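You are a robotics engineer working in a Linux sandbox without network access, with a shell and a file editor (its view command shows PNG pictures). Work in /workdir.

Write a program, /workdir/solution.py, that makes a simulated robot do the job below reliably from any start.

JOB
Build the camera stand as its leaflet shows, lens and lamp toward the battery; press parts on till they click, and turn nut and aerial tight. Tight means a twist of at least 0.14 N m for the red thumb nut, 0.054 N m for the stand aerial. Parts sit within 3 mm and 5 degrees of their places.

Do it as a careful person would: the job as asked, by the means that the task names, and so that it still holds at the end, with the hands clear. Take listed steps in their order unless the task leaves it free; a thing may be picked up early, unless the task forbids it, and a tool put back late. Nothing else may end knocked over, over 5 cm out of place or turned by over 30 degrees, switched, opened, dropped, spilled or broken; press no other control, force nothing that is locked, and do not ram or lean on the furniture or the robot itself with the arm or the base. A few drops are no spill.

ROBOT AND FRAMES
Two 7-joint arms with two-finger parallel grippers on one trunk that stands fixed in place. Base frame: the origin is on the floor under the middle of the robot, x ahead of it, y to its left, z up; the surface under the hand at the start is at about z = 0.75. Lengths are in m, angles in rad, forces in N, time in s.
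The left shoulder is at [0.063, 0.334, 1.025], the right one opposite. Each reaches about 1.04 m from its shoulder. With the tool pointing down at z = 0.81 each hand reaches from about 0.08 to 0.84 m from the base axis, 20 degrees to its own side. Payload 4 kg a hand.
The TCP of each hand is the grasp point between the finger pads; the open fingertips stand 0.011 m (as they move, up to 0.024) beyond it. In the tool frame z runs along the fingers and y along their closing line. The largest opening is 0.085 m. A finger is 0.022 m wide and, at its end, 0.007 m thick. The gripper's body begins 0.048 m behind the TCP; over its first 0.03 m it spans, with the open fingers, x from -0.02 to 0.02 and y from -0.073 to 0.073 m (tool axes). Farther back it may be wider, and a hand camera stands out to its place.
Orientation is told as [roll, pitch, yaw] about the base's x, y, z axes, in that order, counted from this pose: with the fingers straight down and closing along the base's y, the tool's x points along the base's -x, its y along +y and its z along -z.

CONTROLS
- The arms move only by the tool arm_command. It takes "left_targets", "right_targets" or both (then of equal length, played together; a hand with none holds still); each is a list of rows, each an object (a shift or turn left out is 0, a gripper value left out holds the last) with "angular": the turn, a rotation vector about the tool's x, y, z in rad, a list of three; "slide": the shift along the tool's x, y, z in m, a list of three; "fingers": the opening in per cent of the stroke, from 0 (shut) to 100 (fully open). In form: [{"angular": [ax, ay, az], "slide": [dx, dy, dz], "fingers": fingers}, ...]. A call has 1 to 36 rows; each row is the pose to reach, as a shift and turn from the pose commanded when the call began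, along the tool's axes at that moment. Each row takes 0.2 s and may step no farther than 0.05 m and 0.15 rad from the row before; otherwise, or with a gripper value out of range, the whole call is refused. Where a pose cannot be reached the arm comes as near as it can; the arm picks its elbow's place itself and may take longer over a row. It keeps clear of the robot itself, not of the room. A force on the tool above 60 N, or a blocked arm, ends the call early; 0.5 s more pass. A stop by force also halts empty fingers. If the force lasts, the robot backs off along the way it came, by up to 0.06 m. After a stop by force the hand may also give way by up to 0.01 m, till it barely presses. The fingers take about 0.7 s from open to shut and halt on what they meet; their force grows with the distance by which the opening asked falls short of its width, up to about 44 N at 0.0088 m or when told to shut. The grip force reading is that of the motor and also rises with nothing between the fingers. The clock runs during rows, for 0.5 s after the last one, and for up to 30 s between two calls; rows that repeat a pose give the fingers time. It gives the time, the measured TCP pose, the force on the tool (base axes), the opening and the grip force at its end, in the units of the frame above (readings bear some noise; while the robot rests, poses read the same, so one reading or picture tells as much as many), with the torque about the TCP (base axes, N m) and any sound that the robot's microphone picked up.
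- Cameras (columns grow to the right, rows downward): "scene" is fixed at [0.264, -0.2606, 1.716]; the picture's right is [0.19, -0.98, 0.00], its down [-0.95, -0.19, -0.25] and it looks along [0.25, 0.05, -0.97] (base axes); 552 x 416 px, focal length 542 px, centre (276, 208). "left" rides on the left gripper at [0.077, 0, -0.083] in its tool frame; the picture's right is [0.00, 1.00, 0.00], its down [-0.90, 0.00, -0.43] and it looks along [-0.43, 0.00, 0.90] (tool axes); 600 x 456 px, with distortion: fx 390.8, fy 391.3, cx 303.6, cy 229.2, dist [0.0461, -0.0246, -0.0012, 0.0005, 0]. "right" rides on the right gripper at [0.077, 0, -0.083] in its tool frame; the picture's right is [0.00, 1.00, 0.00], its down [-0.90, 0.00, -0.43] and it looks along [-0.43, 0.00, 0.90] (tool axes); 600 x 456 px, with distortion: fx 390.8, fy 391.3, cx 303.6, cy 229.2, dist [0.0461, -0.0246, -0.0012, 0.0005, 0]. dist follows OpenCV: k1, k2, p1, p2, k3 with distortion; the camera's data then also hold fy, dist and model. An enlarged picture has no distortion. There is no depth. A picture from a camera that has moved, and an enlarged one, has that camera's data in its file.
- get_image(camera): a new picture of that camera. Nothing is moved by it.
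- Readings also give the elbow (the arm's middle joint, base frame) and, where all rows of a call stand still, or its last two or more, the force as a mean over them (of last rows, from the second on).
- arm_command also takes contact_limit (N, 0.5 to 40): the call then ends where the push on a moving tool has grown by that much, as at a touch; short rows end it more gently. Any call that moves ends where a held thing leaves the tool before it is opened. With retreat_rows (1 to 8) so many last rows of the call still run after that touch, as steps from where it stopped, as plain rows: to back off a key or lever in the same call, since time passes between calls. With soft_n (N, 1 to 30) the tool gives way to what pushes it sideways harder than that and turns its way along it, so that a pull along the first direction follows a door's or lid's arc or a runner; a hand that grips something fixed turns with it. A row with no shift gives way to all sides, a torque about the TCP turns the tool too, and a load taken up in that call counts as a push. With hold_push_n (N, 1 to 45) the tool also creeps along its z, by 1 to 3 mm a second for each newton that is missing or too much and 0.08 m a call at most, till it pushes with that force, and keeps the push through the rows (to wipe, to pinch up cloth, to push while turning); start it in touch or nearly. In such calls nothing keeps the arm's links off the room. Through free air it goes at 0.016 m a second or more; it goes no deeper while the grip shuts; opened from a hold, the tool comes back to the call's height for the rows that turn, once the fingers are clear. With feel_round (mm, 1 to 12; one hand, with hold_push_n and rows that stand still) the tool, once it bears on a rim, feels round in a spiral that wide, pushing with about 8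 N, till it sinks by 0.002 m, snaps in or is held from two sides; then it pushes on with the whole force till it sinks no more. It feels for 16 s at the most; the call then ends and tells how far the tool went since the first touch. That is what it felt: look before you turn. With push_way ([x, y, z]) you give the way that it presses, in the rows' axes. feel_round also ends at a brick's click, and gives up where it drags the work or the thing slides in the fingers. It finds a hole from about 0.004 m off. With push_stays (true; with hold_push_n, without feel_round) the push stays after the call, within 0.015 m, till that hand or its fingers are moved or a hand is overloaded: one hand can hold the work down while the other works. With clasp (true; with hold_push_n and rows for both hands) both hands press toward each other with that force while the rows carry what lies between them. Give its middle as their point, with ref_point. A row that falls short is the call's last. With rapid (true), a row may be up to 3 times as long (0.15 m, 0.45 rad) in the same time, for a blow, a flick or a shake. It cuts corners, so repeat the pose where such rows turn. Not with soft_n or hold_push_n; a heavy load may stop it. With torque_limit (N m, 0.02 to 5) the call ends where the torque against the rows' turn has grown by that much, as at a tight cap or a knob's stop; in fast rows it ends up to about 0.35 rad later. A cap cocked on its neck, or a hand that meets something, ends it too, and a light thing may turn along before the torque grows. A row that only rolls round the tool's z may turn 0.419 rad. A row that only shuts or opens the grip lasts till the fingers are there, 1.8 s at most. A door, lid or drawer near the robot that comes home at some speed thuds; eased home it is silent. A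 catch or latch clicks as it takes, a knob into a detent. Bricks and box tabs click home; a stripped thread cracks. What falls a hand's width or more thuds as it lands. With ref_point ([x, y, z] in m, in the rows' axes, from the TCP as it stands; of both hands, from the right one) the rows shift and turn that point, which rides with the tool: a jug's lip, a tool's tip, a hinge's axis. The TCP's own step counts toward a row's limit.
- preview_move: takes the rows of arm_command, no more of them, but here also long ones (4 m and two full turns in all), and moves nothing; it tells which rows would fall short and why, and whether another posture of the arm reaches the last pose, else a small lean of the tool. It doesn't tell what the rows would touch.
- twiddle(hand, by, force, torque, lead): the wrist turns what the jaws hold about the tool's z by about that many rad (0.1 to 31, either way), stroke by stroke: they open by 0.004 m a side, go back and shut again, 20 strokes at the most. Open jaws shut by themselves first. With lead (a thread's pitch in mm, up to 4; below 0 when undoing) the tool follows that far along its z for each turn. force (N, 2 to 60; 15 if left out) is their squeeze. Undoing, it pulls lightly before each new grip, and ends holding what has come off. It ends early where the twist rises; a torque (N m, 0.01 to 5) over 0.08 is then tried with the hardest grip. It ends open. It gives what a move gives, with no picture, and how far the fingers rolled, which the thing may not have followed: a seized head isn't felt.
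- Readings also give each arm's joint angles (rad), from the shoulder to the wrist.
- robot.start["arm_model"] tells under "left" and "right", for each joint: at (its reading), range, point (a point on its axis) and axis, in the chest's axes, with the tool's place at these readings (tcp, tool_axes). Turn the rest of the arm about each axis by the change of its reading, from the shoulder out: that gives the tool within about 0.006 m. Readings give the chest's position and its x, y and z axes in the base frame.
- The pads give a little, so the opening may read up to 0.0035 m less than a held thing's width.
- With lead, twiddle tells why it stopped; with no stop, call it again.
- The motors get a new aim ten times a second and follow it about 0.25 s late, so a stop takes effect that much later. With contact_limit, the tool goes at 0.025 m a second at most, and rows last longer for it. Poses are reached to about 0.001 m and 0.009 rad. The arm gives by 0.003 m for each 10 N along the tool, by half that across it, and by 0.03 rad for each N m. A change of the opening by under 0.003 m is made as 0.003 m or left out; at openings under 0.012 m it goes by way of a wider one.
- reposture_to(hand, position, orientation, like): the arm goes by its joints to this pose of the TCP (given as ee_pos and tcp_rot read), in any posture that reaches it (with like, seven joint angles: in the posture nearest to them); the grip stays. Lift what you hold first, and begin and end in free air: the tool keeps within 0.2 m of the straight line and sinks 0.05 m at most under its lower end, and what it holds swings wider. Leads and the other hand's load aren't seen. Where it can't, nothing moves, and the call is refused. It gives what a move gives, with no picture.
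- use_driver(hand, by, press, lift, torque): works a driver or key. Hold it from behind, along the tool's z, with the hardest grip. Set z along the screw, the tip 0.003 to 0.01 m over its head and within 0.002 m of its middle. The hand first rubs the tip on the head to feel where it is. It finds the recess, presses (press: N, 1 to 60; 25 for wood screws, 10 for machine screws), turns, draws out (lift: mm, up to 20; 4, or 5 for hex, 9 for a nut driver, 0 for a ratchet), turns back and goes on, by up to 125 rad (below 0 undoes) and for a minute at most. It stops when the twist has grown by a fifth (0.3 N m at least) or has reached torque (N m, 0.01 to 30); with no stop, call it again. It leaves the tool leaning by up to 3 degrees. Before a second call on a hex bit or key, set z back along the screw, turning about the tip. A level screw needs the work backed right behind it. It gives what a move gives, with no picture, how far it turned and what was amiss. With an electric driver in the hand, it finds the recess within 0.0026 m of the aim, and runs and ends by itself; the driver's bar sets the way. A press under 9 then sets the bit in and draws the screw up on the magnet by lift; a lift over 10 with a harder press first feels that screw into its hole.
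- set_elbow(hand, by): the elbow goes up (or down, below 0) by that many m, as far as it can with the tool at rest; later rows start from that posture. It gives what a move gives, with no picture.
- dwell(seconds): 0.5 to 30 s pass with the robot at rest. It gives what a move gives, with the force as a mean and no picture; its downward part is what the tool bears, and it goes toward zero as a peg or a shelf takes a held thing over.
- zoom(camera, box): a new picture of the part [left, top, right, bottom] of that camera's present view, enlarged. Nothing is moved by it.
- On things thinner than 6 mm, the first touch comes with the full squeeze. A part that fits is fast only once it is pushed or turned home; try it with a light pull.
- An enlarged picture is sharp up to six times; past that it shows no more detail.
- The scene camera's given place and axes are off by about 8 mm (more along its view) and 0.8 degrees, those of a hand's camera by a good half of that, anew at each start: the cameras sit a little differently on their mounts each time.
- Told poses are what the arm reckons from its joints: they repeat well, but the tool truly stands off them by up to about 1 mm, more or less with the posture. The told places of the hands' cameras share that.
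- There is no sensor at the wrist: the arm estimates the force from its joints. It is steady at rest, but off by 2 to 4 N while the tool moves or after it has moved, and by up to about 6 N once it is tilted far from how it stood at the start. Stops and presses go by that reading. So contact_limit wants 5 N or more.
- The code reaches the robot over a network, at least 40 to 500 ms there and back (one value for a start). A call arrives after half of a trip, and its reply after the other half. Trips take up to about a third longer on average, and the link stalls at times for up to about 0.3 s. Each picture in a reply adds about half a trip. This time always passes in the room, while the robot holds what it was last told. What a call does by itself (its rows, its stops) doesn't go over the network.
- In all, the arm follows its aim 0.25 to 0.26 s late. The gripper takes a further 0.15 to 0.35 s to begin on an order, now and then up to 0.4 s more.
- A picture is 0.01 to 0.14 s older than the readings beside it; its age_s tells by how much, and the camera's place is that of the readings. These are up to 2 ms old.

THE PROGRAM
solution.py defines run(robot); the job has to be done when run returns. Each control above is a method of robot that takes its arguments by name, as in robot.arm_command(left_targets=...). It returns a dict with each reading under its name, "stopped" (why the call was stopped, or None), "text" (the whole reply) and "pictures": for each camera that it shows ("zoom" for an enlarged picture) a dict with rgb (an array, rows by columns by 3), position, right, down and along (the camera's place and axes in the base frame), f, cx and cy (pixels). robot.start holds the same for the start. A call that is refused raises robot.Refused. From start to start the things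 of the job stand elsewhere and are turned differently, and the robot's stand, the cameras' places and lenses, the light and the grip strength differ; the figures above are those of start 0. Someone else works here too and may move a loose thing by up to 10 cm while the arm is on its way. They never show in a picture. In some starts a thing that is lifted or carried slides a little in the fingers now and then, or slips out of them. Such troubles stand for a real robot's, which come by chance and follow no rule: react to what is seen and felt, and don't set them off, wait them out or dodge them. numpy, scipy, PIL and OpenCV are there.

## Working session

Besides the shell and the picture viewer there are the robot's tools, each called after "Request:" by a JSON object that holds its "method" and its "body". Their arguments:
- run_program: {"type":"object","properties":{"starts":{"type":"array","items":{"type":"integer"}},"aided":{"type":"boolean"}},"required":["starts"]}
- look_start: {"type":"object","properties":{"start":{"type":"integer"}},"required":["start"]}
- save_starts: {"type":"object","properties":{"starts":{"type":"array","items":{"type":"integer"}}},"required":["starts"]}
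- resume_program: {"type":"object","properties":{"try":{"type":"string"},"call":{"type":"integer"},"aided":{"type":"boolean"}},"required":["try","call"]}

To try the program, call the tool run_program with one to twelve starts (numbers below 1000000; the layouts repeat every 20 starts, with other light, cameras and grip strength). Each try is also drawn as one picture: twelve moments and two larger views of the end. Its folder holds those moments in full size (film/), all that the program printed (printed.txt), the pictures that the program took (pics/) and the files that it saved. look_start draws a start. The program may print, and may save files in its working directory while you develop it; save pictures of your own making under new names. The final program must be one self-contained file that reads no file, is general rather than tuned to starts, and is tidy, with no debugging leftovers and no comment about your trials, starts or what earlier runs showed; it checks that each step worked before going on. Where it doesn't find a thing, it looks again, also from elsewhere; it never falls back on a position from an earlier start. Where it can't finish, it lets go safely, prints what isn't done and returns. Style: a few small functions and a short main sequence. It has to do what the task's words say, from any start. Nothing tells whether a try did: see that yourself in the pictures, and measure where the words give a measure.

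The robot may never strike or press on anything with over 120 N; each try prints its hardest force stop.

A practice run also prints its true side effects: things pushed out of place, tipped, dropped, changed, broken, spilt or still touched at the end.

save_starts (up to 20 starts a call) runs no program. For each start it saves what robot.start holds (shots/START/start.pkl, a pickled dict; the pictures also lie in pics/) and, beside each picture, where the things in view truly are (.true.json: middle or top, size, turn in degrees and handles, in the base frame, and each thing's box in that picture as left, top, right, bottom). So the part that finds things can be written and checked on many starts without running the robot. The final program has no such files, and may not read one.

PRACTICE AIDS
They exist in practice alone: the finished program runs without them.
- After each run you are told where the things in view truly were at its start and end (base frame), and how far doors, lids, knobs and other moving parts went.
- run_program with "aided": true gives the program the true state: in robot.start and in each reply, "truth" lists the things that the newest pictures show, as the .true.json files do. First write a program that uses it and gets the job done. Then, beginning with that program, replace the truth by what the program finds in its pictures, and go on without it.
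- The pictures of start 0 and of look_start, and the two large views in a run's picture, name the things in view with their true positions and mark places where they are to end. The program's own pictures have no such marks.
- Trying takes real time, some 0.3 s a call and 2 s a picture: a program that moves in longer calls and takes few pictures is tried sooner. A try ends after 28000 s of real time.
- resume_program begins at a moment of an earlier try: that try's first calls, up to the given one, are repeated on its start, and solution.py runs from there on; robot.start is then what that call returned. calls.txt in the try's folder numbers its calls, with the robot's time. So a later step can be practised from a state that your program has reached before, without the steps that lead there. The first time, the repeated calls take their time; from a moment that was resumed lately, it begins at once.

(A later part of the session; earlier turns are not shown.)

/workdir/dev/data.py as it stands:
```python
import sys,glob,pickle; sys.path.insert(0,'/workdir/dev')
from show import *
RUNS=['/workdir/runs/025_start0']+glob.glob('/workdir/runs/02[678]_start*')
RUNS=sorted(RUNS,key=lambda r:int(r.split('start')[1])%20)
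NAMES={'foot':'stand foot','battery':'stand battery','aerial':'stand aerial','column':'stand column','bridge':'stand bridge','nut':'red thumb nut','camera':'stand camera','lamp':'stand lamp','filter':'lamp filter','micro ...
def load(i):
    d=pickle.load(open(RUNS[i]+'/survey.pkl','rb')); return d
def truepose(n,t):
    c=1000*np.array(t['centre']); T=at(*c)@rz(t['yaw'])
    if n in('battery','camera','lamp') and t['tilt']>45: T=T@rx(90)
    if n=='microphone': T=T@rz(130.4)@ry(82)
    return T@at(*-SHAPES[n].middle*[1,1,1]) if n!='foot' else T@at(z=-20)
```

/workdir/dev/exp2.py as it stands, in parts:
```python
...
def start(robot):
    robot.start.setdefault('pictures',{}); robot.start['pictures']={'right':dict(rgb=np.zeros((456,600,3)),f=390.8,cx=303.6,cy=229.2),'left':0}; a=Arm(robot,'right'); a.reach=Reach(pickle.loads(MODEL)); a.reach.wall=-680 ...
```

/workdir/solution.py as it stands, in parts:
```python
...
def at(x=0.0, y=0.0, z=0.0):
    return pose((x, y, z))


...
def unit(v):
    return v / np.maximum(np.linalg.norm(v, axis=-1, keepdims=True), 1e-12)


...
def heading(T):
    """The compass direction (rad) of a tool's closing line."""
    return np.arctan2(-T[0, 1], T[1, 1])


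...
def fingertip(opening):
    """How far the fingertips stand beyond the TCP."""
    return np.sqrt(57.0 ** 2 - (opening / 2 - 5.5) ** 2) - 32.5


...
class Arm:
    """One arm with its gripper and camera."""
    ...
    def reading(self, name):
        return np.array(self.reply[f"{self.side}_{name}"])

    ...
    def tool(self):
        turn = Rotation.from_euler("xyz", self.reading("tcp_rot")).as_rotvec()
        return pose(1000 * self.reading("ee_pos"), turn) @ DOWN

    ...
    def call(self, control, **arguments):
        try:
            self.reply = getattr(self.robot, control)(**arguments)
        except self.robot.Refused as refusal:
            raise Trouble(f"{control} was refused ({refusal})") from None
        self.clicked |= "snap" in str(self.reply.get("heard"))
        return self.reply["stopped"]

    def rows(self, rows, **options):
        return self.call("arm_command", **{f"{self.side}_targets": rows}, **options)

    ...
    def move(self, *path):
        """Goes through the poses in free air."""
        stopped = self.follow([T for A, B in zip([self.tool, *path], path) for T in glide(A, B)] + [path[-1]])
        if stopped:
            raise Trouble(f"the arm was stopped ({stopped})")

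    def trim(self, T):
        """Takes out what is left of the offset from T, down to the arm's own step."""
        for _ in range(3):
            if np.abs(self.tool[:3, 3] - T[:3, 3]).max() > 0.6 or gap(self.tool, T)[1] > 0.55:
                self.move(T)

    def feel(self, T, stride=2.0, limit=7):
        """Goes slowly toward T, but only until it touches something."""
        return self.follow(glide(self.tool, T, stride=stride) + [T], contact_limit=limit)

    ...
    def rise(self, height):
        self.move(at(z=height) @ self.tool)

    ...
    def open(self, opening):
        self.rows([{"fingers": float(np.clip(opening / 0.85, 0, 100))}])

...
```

View /workdir/runs/034_start0/film.png

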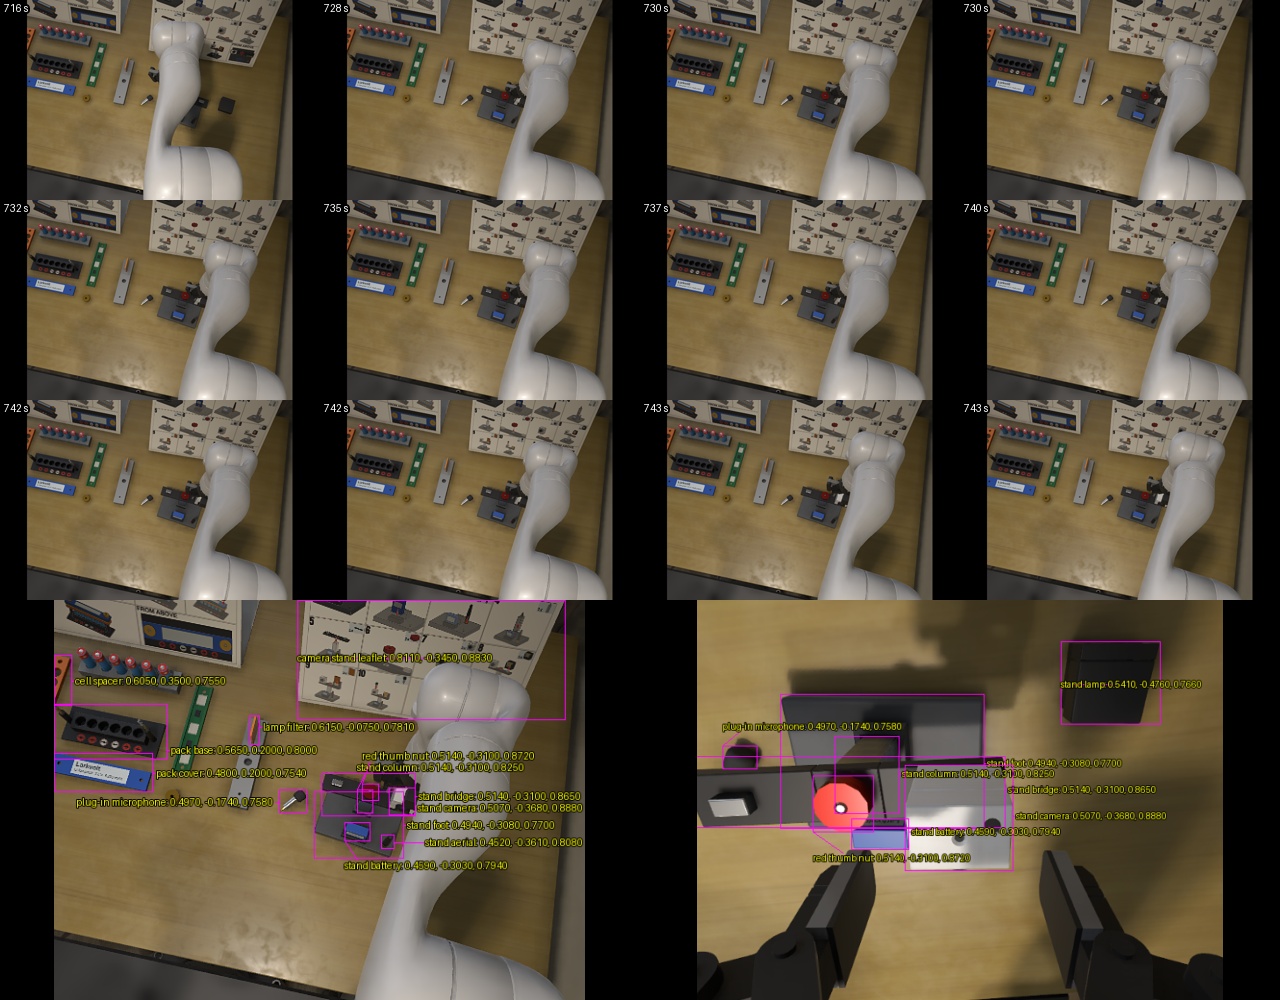

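```bash
cd /workdir
cat > tmp/t_cam.py <<'EOF'

np.set_printoptions(precision=1, suppress=True, linewidth=220)
def run(robot):
    robot.start.setdefault("pictures", {})["right"] = None
    arm = Arm(robot, "right")
    def show(tag):
        r = robot.get_image(camera="scene")
        tr = {t['name']: t for t in r.get('truth', [])}
        print(tag, arm.tool[:3, 3], arm.reading('ft_force'), round(arm.opening,1), arm.reply.get('heard'), (arm.reply['stopped'] or '')[:90], arm.reply.get('fingers rolled', ''), {k[-6:]: (np.array(tr[k]['centre'])*1000, tr[k]['yaw']) for k in ('stand camera', 'stand bridge', 'red thumb nut', 'stand foot') if k in tr})
    T0 = arm.tool
    arm.feel(at(z=-26) @ T0); arm.open(60); arm.rise(50); arm.open(0)
    top = at(z=937 - T0[2, 3]) @ T0
    radial = unit(np.r_[top[:2, 3] - [63, -334], 0])
    for k in (0.25, 0.15, 'fb'):
        arm.move(at(z=10) @ top)
        arm.feel(at(z=-7) @ top, stride=3, limit=6); show('touch %s' % k)
        first = arm.tool
        for f in (10, 22, 34, 45):
            if k == 'fb':
                off = first[:3, 3] - arm.tool[:3, 3]; off[2] = 0
                arm.rows([{"slide": (arm.tool[:3, :3].T @ off / 1000).tolist()}] * 8, hold_push_n=f, push_way=(arm.tool[:3, :3].T @ unit(-0.2 * radial - [0, 0, 1])).tolist())
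            else:
                arm.rows([{}] * 8, hold_push_n=f, push_way=(arm.tool[:3, :3].T @ unit(-k * radial - [0, 0, 1])).tolist())
            show('push%d' % f)
        arm.rise(30); show('up')
    # take the camera off and put it on the table
    arm.open(60); arm.move(at(z=10) @ T0); arm.move(at(z=-24) @ T0); arm.open(0); arm.feel(at(z=10) @ T0, stride=5); show('lifted')
    P = at(358, -77, 0) @ at(-T0[0, 3], -T0[1, 3]) @ T0
    arm.move(at(z=10) @ P); arm.move(at(z=-130) @ P); arm.feel(at(z=-143) @ P); arm.open(60); arm.move(at(z=20) @ P)
    N = at(514.1 - T0[0, 3], -309.6 - T0[1, 3], 865 + 3.5 + fingertip(26.6) - T0[2, 3]) @ T0
    arm.move(at(z=60) @ N); arm.open(45); arm.move(N); arm.trim(N); arm.open(0); show('nut')
    for _ in range(5):
        arm.call("twiddle", hand="right", by=-20, lead=-1, torque=0.6); show('undo')
        print(arm.reply['text'].split('\n')[:3], np.degrees(heading(arm.tool)), arm.reading('finger_force'), arm.reading('joint angles'))
        if arm.opening < 29: break
    arm.feel(at(z=20) @ arm.tool, stride=5); show('off')
    robot.get_image(camera='right')
EOF
cat src/[1-5]*.py tmp/t_cam.py > solution.py
```

```text
(no output)
```

Request:
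{"method": "resume_program", "body": {"try": "031_start0", "call": 232, "aided": true}}

```text
start 0: the program ran to its end; ended at 992 s after 68 calls; force stops 0; side effects: cam nut is still touched; picture: runs/036_start0/film.png
truly, at the start (base frame, m): stand foot middle [0.495, -0.308, 0.77], turned -96.0 degrees; stand bridge middle [0.641, -0.268, 0.759], turned -68.0 degrees; lamp filter middle [0.615, -0.075, 0.781], turned 0.0 degrees; stand battery middle [0.359, -0.415, 0.758], turned -142.0 degrees; stand aerial middle [0.555, -0.075, 0.791], turned -90.0 degrees; stand column middle [0.678, -0.412, 0.805], turned -85.0 degrees; red thumb nut middle [0.593, -0.142, 0.757], turned -15.0 degrees; stand camera middle [0.397, -0.103, 0.768], turned -34.0 degrees; stand lamp middle [0.541, -0.476, 0.766], turned -97.0 degrees; plug-in microphone middle [0.497, -0.174, 0.758], turned -171.0 degrees; thumb nut middle [0.46, 0.05, 0.757], turned -90.0 degrees; pack cover middle [0.48, 0.2, 0.754], turned -90.0 degrees; contact board middle [0.605, 0.05, 0.754], turned 0.0 degrees; pack base middle [0.565, 0.2, 0.8], turned -90.0 degrees; battery cell middle [0.69, 0.119, 0.786], turned -90.0 degrees; battery cell middle [0.69, 0.152, 0.786], turned -90.0 degrees
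truly, at the end (base frame, m): stand foot middle [0.494, -0.308, 0.77], turned -97.0 degrees; stand bridge middle [0.514, -0.31, 0.865], turned 84.0 degrees; lamp filter middle [0.615, -0.075, 0.781], turned 0.0 degrees; stand battery middle [0.459, -0.303, 0.794], turned -97.0 degrees; stand aerial middle [0.452, -0.361, 0.808], turned -177.0 degrees; stand column middle [0.514, -0.31, 0.825], turned -7.0 degrees; red thumb nut middle [0.514, -0.31, 0.904], turned -21.0 degrees; stand camera middle [0.355, -0.077, 0.774], turned -97.0 degrees; stand lamp middle [0.541, -0.476, 0.766], turned -97.0 degrees; plug-in microphone middle [0.497, -0.174, 0.758], turned -171.0 degrees; camera stand leaflet middle [0.811, -0.345, 0.883], turned -88.0 degrees; thumb nut middle [0.46, 0.05, 0.757], turned -90.0 degrees; contact board middle [0.605, 0.05, 0.754], turned 0.0 degrees; cell spacer middle [0.605, 0.35, 0.755], turned 0.0 degrees; pack cover middle [0.48, 0.2, 0.754], turned -90.0 degrees; pack base middle [0.565, 0.2, 0.8], turned -90.0 degrees
0.9  934.7] [-2.1  2.6 46.6] 0.0 None   {'camera': (array([ 517., -251.,  887.]), -96.0), 'bridge': (array([ 514., -310.,  865.]), 83.0), 'mb nut': (array([ 514., -310.,  873.]), -53.0), 'd foot': (array([ 494., -308.,  770.]), -97.0)}
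up [ 515.1 -253.6  936.2] [-0.1  1.3 -1.1] 0.0 None   {'camera': (array([ 516., -252.,  888.]), -96.0), 'bridge': (array([ 514., -310.,  865.]), 84.0), 'mb nut': (array([ 514., -310.,  872.]), -53.0), 'd foot': (array([ 494., -308.,  770.]), -97.0)}
lifted [ 520.7 -252.7  942.7] [-0.2  0.8 -3.4] 42.1 None   {'camera': (array([ 517., -253.,  921.]), -96.0), 'bridge': (array([ 514., -310.,  865.]), 84.0), 'mb nut': (array([ 514., -310.,  872.]), -53.0), 'd foot': (array([ 494., -308.,  770.]), -97.0)}
nut [ 513.6 -309.7  893. ] [-0.2  1.6 -1.5] 26.6 None   {'camera': (array([355., -77., 774.]), -97.0), 'bridge': (array([ 514., -310.,  865.]), 84.0), 'mb nut': (array([ 514., -310.,  872.]), -53.0), 'd foot': (array([ 494., -308.,  770.]), -97.0)}
undo [ 513.4 -309.2  896.7] [-0.2  1.4 -1.4] 40.7 None  -16.406 {'camera': (array([355., -77., 774.]), -97.0), 'bridge': (array([ 514., -310.,  865.]), 84.0), 'mb nut': (array([ 514., -310.,  875.]), 165.0), 'd foot': (array([ 494., -308.,  770.]), -97.0)}
['t: 866.6', 'left_ee_pos: [0.3791, 0.42, 1.0997]', 'left_tcp_rot: [0.002, 0.0, 0.002]'] 33.168239879137715 0.0 [-0.6  0.8 -1.1  1.7  0.8  1.1  3. ]
undo [ 513.3 -309.6  900.9] [ 0.1  0.  -0.8] 40.3 None  -12.566 {'camera': (array([355., -77., 774.]), -97.0), 'bridge': (array([ 514., -310.,  865.]), 84.0), 'mb nut': (array([ 514., -310.,  877.]), 162.0), 'd foot': (array([ 494., -308.,  770.]), -97.0)}
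['t: 937.5', 'left_ee_pos: [0.3791, 0.42, 1.0997]', 'left_tcp_rot: [0.002, 0.0, 0.002]'] 33.57738939941243 0.0 [-0.6  0.8 -1.2  1.7  0.8  1.2  3. ]
undo [ 513.  -310.8  908.5] [ 1.1  2.1 -1. ] 26.3 None it has come off its thread and is still held -9.425 {'camera': (array([355., -77., 774.]), -97.0), 'bridge': (array([ 514., -310.,  865.]), 84.0), 'mb nut': (array([ 514., -310.,  883.]), -20.0), 'd foot': (array([ 494., -308.,  770.]), -97.0)}
['t: 989.4', 'left_ee_pos: [0.3791, 0.42, 1.0997]', 'left_tcp_rot: [0.002, 0.0, 0.002]'] 33.587015979086424 43.6 [-0.7  0.8 -1.2  1.7  0.8  1.2  3. ]
off [ 513.3 -310.5  928.8] [ 0.3  1.4 -2. ] 26.3 None   {'camera': (array([355., -77., 774.]), -97.0), 'bridge': (array([ 514., -310.,  865.]), 84.0), 'mb nut': (array([ 514., -310.,  904.]), -21.0), 'd foot': (array([ 494., -308.,  770.]), -97.0)}
```

```bash
cd /workdir && cat runs/036_start0/printed.txt | sed 's/array//g' | cut -c1-330
```

```text
touch 0.25 [ 521.1 -252.1  935.5] [-0.2  0.1 -0.6] 0.0 None stopped in row 7 (right hand): the force on the tool changed by as much as was asked; the   {'camera': (([ 517., -252.,  888.]), -97.0), 'bridge': (([ 514., -310.,  865.]), 83.0), 'mb nut': (([ 514., -310.,  872.]), -53.0), 'd foot': (([ 494., -308.,  770.]), -97.0)}
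push10 [ 521.  -251.5  935.2] [ 0.6  0.8 10. ] 0.0 None   {'camera': (([ 517., -251.,  888.]), -97.0), 'bridge': (([ 514., -310.,  865.]), 83.0), 'mb nut': (([ 514., -310.,  872.]), -53.0), 'd foot': (([ 494., -308.,  770.]), -97.0)}
push22 [ 520.9 -251.4  935. ] [ 0.3  2.1 23.3] 0.0 None   {'camera': (([ 517., -251.,  887.]), -97.0), 'bridge': (([ 514., -310.,  865.]), 83.0), 'mb nut': (([ 514., -310.,  872.]), -53.0), 'd foot': (([ 494., -308.,  770.]), -97.0)}
push34 [ 520.7 -251.3  934.8] [ 0.4  2.  34.8] 0.0 None   {'camera': (([ 517., -251.,  887.]), -97.0), 'bridge': (([ 514., -310.,  865.]), 83.0), 'mb nut': (([ 514., -310.,  873.]), -53.0), 'd foot': (([ 494., -308.,  770.]), -97.0)}
push45 [ 520.7 -251.1  934.7] [-1.   1.4 46.4] 0.0 None   {'camera': (([ 517., -251.,  887.]), -97.0), 'bridge': (([ 514., -310.,  865.]), 83.0), 'mb nut': (([ 514., -310.,  873.]), -53.0), 'd foot': (([ 494., -308.,  770.]), -97.0)}
up [ 513.7 -252.8  935.5] [ 1.   2.  -1.1] 0.0 None   {'camera': (([ 516., -252.,  888.]), -96.0), 'bridge': (([ 514., -310.,  865.]), 84.0), 'mb nut': (([ 514., -310.,  872.]), -53.0), 'd foot': (([ 494., -308.,  770.]), -97.0)}
touch 0.15 [ 520.3 -252.3  935.3] [-0.9  0.5  0. ] 0.0 None stopped in row 7 (right hand): the force on the tool changed by as much as was asked; the   {'camera': (([ 516., -252.,  888.]), -96.0), 'bridge': (([ 514., -310.,  865.]), 84.0), 'mb nut': (([ 514., -310.,  872.]), -53.0), 'd foot': (([ 494., -308.,  770.]), -97.0)}
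push10 [ 520.4 -252.   935. ] [-1.   0.4 10.2] 0.0 None   {'camera': (([ 516., -251.,  888.]), -96.0), 'bridge': (([ 514., -310.,  865.]), 84.0), 'mb nut': (([ 514., -310.,  872.]), -53.0), 'd foot': (([ 494., -308.,  770.]), -97.0)}
push22 [ 520.6 -251.8  934.7] [-2.3  0.  22.3] 0.0 None   {'camera': (([ 517., -251.,  887.]), -96.0), 'bridge': (([ 514., -310.,  865.]), 84.0), 'mb nut': (([ 514., -310.,  872.]), -53.0), 'd foot': (([ 494., -308.,  770.]), -97.0)}
push34 [ 520.6 -251.6  934.5] [-2.8  0.9 34.1] 0.0 None   {'camera': (([ 517., -251.,  887.]), -97.0), 'bridge': (([ 514., -310.,  865.]), 83.0), 'mb nut': (([ 514., -310.,  873.]), -53.0), 'd foot': (([ 494., -308.,  770.]), -97.0)}
push45 [ 520.6 -251.5  934.4] [-4.3  0.4 46.1] 0.0 None   {'camera': (([ 517., -251.,  887.]), -97.0), 'bridge': (([ 514., -310.,  865.]), 83.0), 'mb nut': (([ 514., -310.,  873.]), -53.0), 'd foot': (([ 494., -308.,  770.]), -97.0)}
up [ 516.8 -252.8  936. ] [-0.4  0.5 -1.9] 0.0 None   {'camera': (([ 516., -252.,  888.]), -96.0), 'bridge': (([ 514., -310.,  865.]), 84.0), 'mb nut': (([ 514., -310.,  872.]), -53.0), 'd foot': (([ 494., -308.,  770.]), -97.0)}
touch fb [ 520.8 -251.5  935.5] [-0.3  0.1 -0.5] 0.0 None stopped in row 7 (right hand): the force on the tool changed by as much as was asked; the   {'camera': (([ 517., -252.,  888.]), -96.0), 'bridge': (([ 514., -310.,  865.]), 84.0), 'mb nut': (([ 514., -310.,  872.]), -53.0), 'd foot': (([ 494., -308.,  770.]), -97.0)}
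push10 [ 520.9 -251.2  935.2] [-1.7  0.2 10.8] 0.0 None   {'camera': (([ 517., -251.,  888.]), -96.0), 'bridge': (([ 514., -310.,  865.]), 84.0), 'mb nut': (([ 514., -310.,  872.]), -53.0), 'd foot': (([ 494., -308.,  770.]), -97.0)}
push22 [ 520.9 -251.1  935. ] [-1.5  1.4 22.4] 0.0 None   {'camera': (([ 517., -251.,  887.]), -96.0), 'bridge': (([ 514., -310.,  865.]), 84.0), 'mb nut': (([ 514., -310.,  872.]), -53.0), 'd foot': (([ 494., -308.,  770.]), -97.0)}
push34 [ 520.9 -251.   934.8] [-2.   1.5 35.4] 0.0 None   {'camera': (([ 517., -251.,  887.]), -96.0), 'bridge': (([ 514., -310.,  865.]), 83.0), 'mb nut': (([ 514., -310.,  873.]), -53.0), 'd foot': (([ 494., -308.,  770.]), -97.0)}
push45 [ 520.8 -250.9  934.7] [-2.1  2.6 46.6] 0.0 None   {'camera': (([ 517., -251.,  887.]), -96.0), 'bridge': (([ 514., -310.,  865.]), 83.0), 'mb nut': (([ 514., -310.,  873.]), -53.0), 'd foot': (([ 494., -308.,  770.]), -97.0)}
up [ 515.1 -253.6  936.2] [-0.1  1.3 -1.1] 0.0 None   {'camera': (([ 516., -252.,  888.]), -96.0), 'bridge': (([ 514., -310.,  865.]), 84.0), 'mb nut': (([ 514., -310.,  872.]), -53.0), 'd foot': (([ 494., -308.,  770.]), -97.0)}
lifted [ 520.7 -252.7  942.7] [-0.2  0.8 -3.4] 42.1 None   {'camera': (([ 517., -253.,  921.]), -96.0), 'bridge': (([ 514., -310.,  865.]), 84.0), 'mb nut': (([ 514., -310.,  872.]), -53.0), 'd foot': (([ 494., -308.,  770.]), -97.0)}
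nut [ 513.6 -309.7  893. ] [-0.2  1.6 -1.5] 26.6 None   {'camera': (([355., -77., 774.]), -97.0), 'bridge': (([ 514., -310.,  865.]), 84.0), 'mb nut': (([ 514., -310.,  872.]), -53.0), 'd foot': (([ 494., -308.,  770.]), -97.0)}
undo [ 513.4 -309.2  896.7] [-0.2  1.4 -1.4] 40.7 None  -16.406 {'camera': (([355., -77., 774.]), -97.0), 'bridge': (([ 514., -310.,  865.]), 84.0), 'mb nut': (([ 514., -310.,  875.]), 165.0), 'd foot': (([ 494., -308.,  770.]), -97.0)}
['t: 866.6', 'left_ee_pos: [0.3791, 0.42, 1.0997]', 'left_tcp_rot: [0.002, 0.0, 0.002]'] 33.168239879137715 0.0 [-0.6  0.8 -1.1  1.7  0.8  1.1  3. ]
undo [ 513.3 -309.6  900.9] [ 0.1  0.  -0.8] 40.3 None  -12.566 {'camera': (([355., -77., 774.]), -97.0), 'bridge': (([ 514., -310.,  865.]), 84.0), 'mb nut': (([ 514., -310.,  877.]), 162.0), 'd foot': (([ 494., -308.,  770.]), -97.0)}
['t: 937.5', 'left_ee_pos: [0.3791, 0.42, 1.0997]', 'left_tcp_rot: [0.002, 0.0, 0.002]'] 33.57738939941243 0.0 [-0.6  0.8 -1.2  1.7  0.8  1.2  3. ]
undo [ 513.  -310.8  908.5] [ 1.1  2.1 -1. ] 26.3 None it has come off its thread and is still held -9.425 {'camera': (([355., -77., 774.]), -97.0), 'bridge': (([ 514., -310.,  865.]), 84.0), 'mb nut': (([ 514., -310.,  883.]), -20.0), 'd foot': (([ 494., -308.,  770.]), -97.0)}
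['t: 989.4', 'left_ee_pos: [0.3791, 0.42, 1.0997]', 'left_tcp_rot: [0.002, 0.0, 0.002]'] 33.587015979086424 43.6 [-0.7  0.8 -1.2  1.7  0.8  1.2  3. ]
off [ 513.3 -310.5  928.8] [ 0.3  1.4 -2. ] 26.3 None   {'camera': (([355., -77., 774.]), -97.0), 'bridge': (([ 514., -310.,  865.]), 84.0), 'mb nut': (([ 514., -310.,  904.]), -21.0), 'd foot': (([ 494., -308.,  770.]), -97.0)}
```

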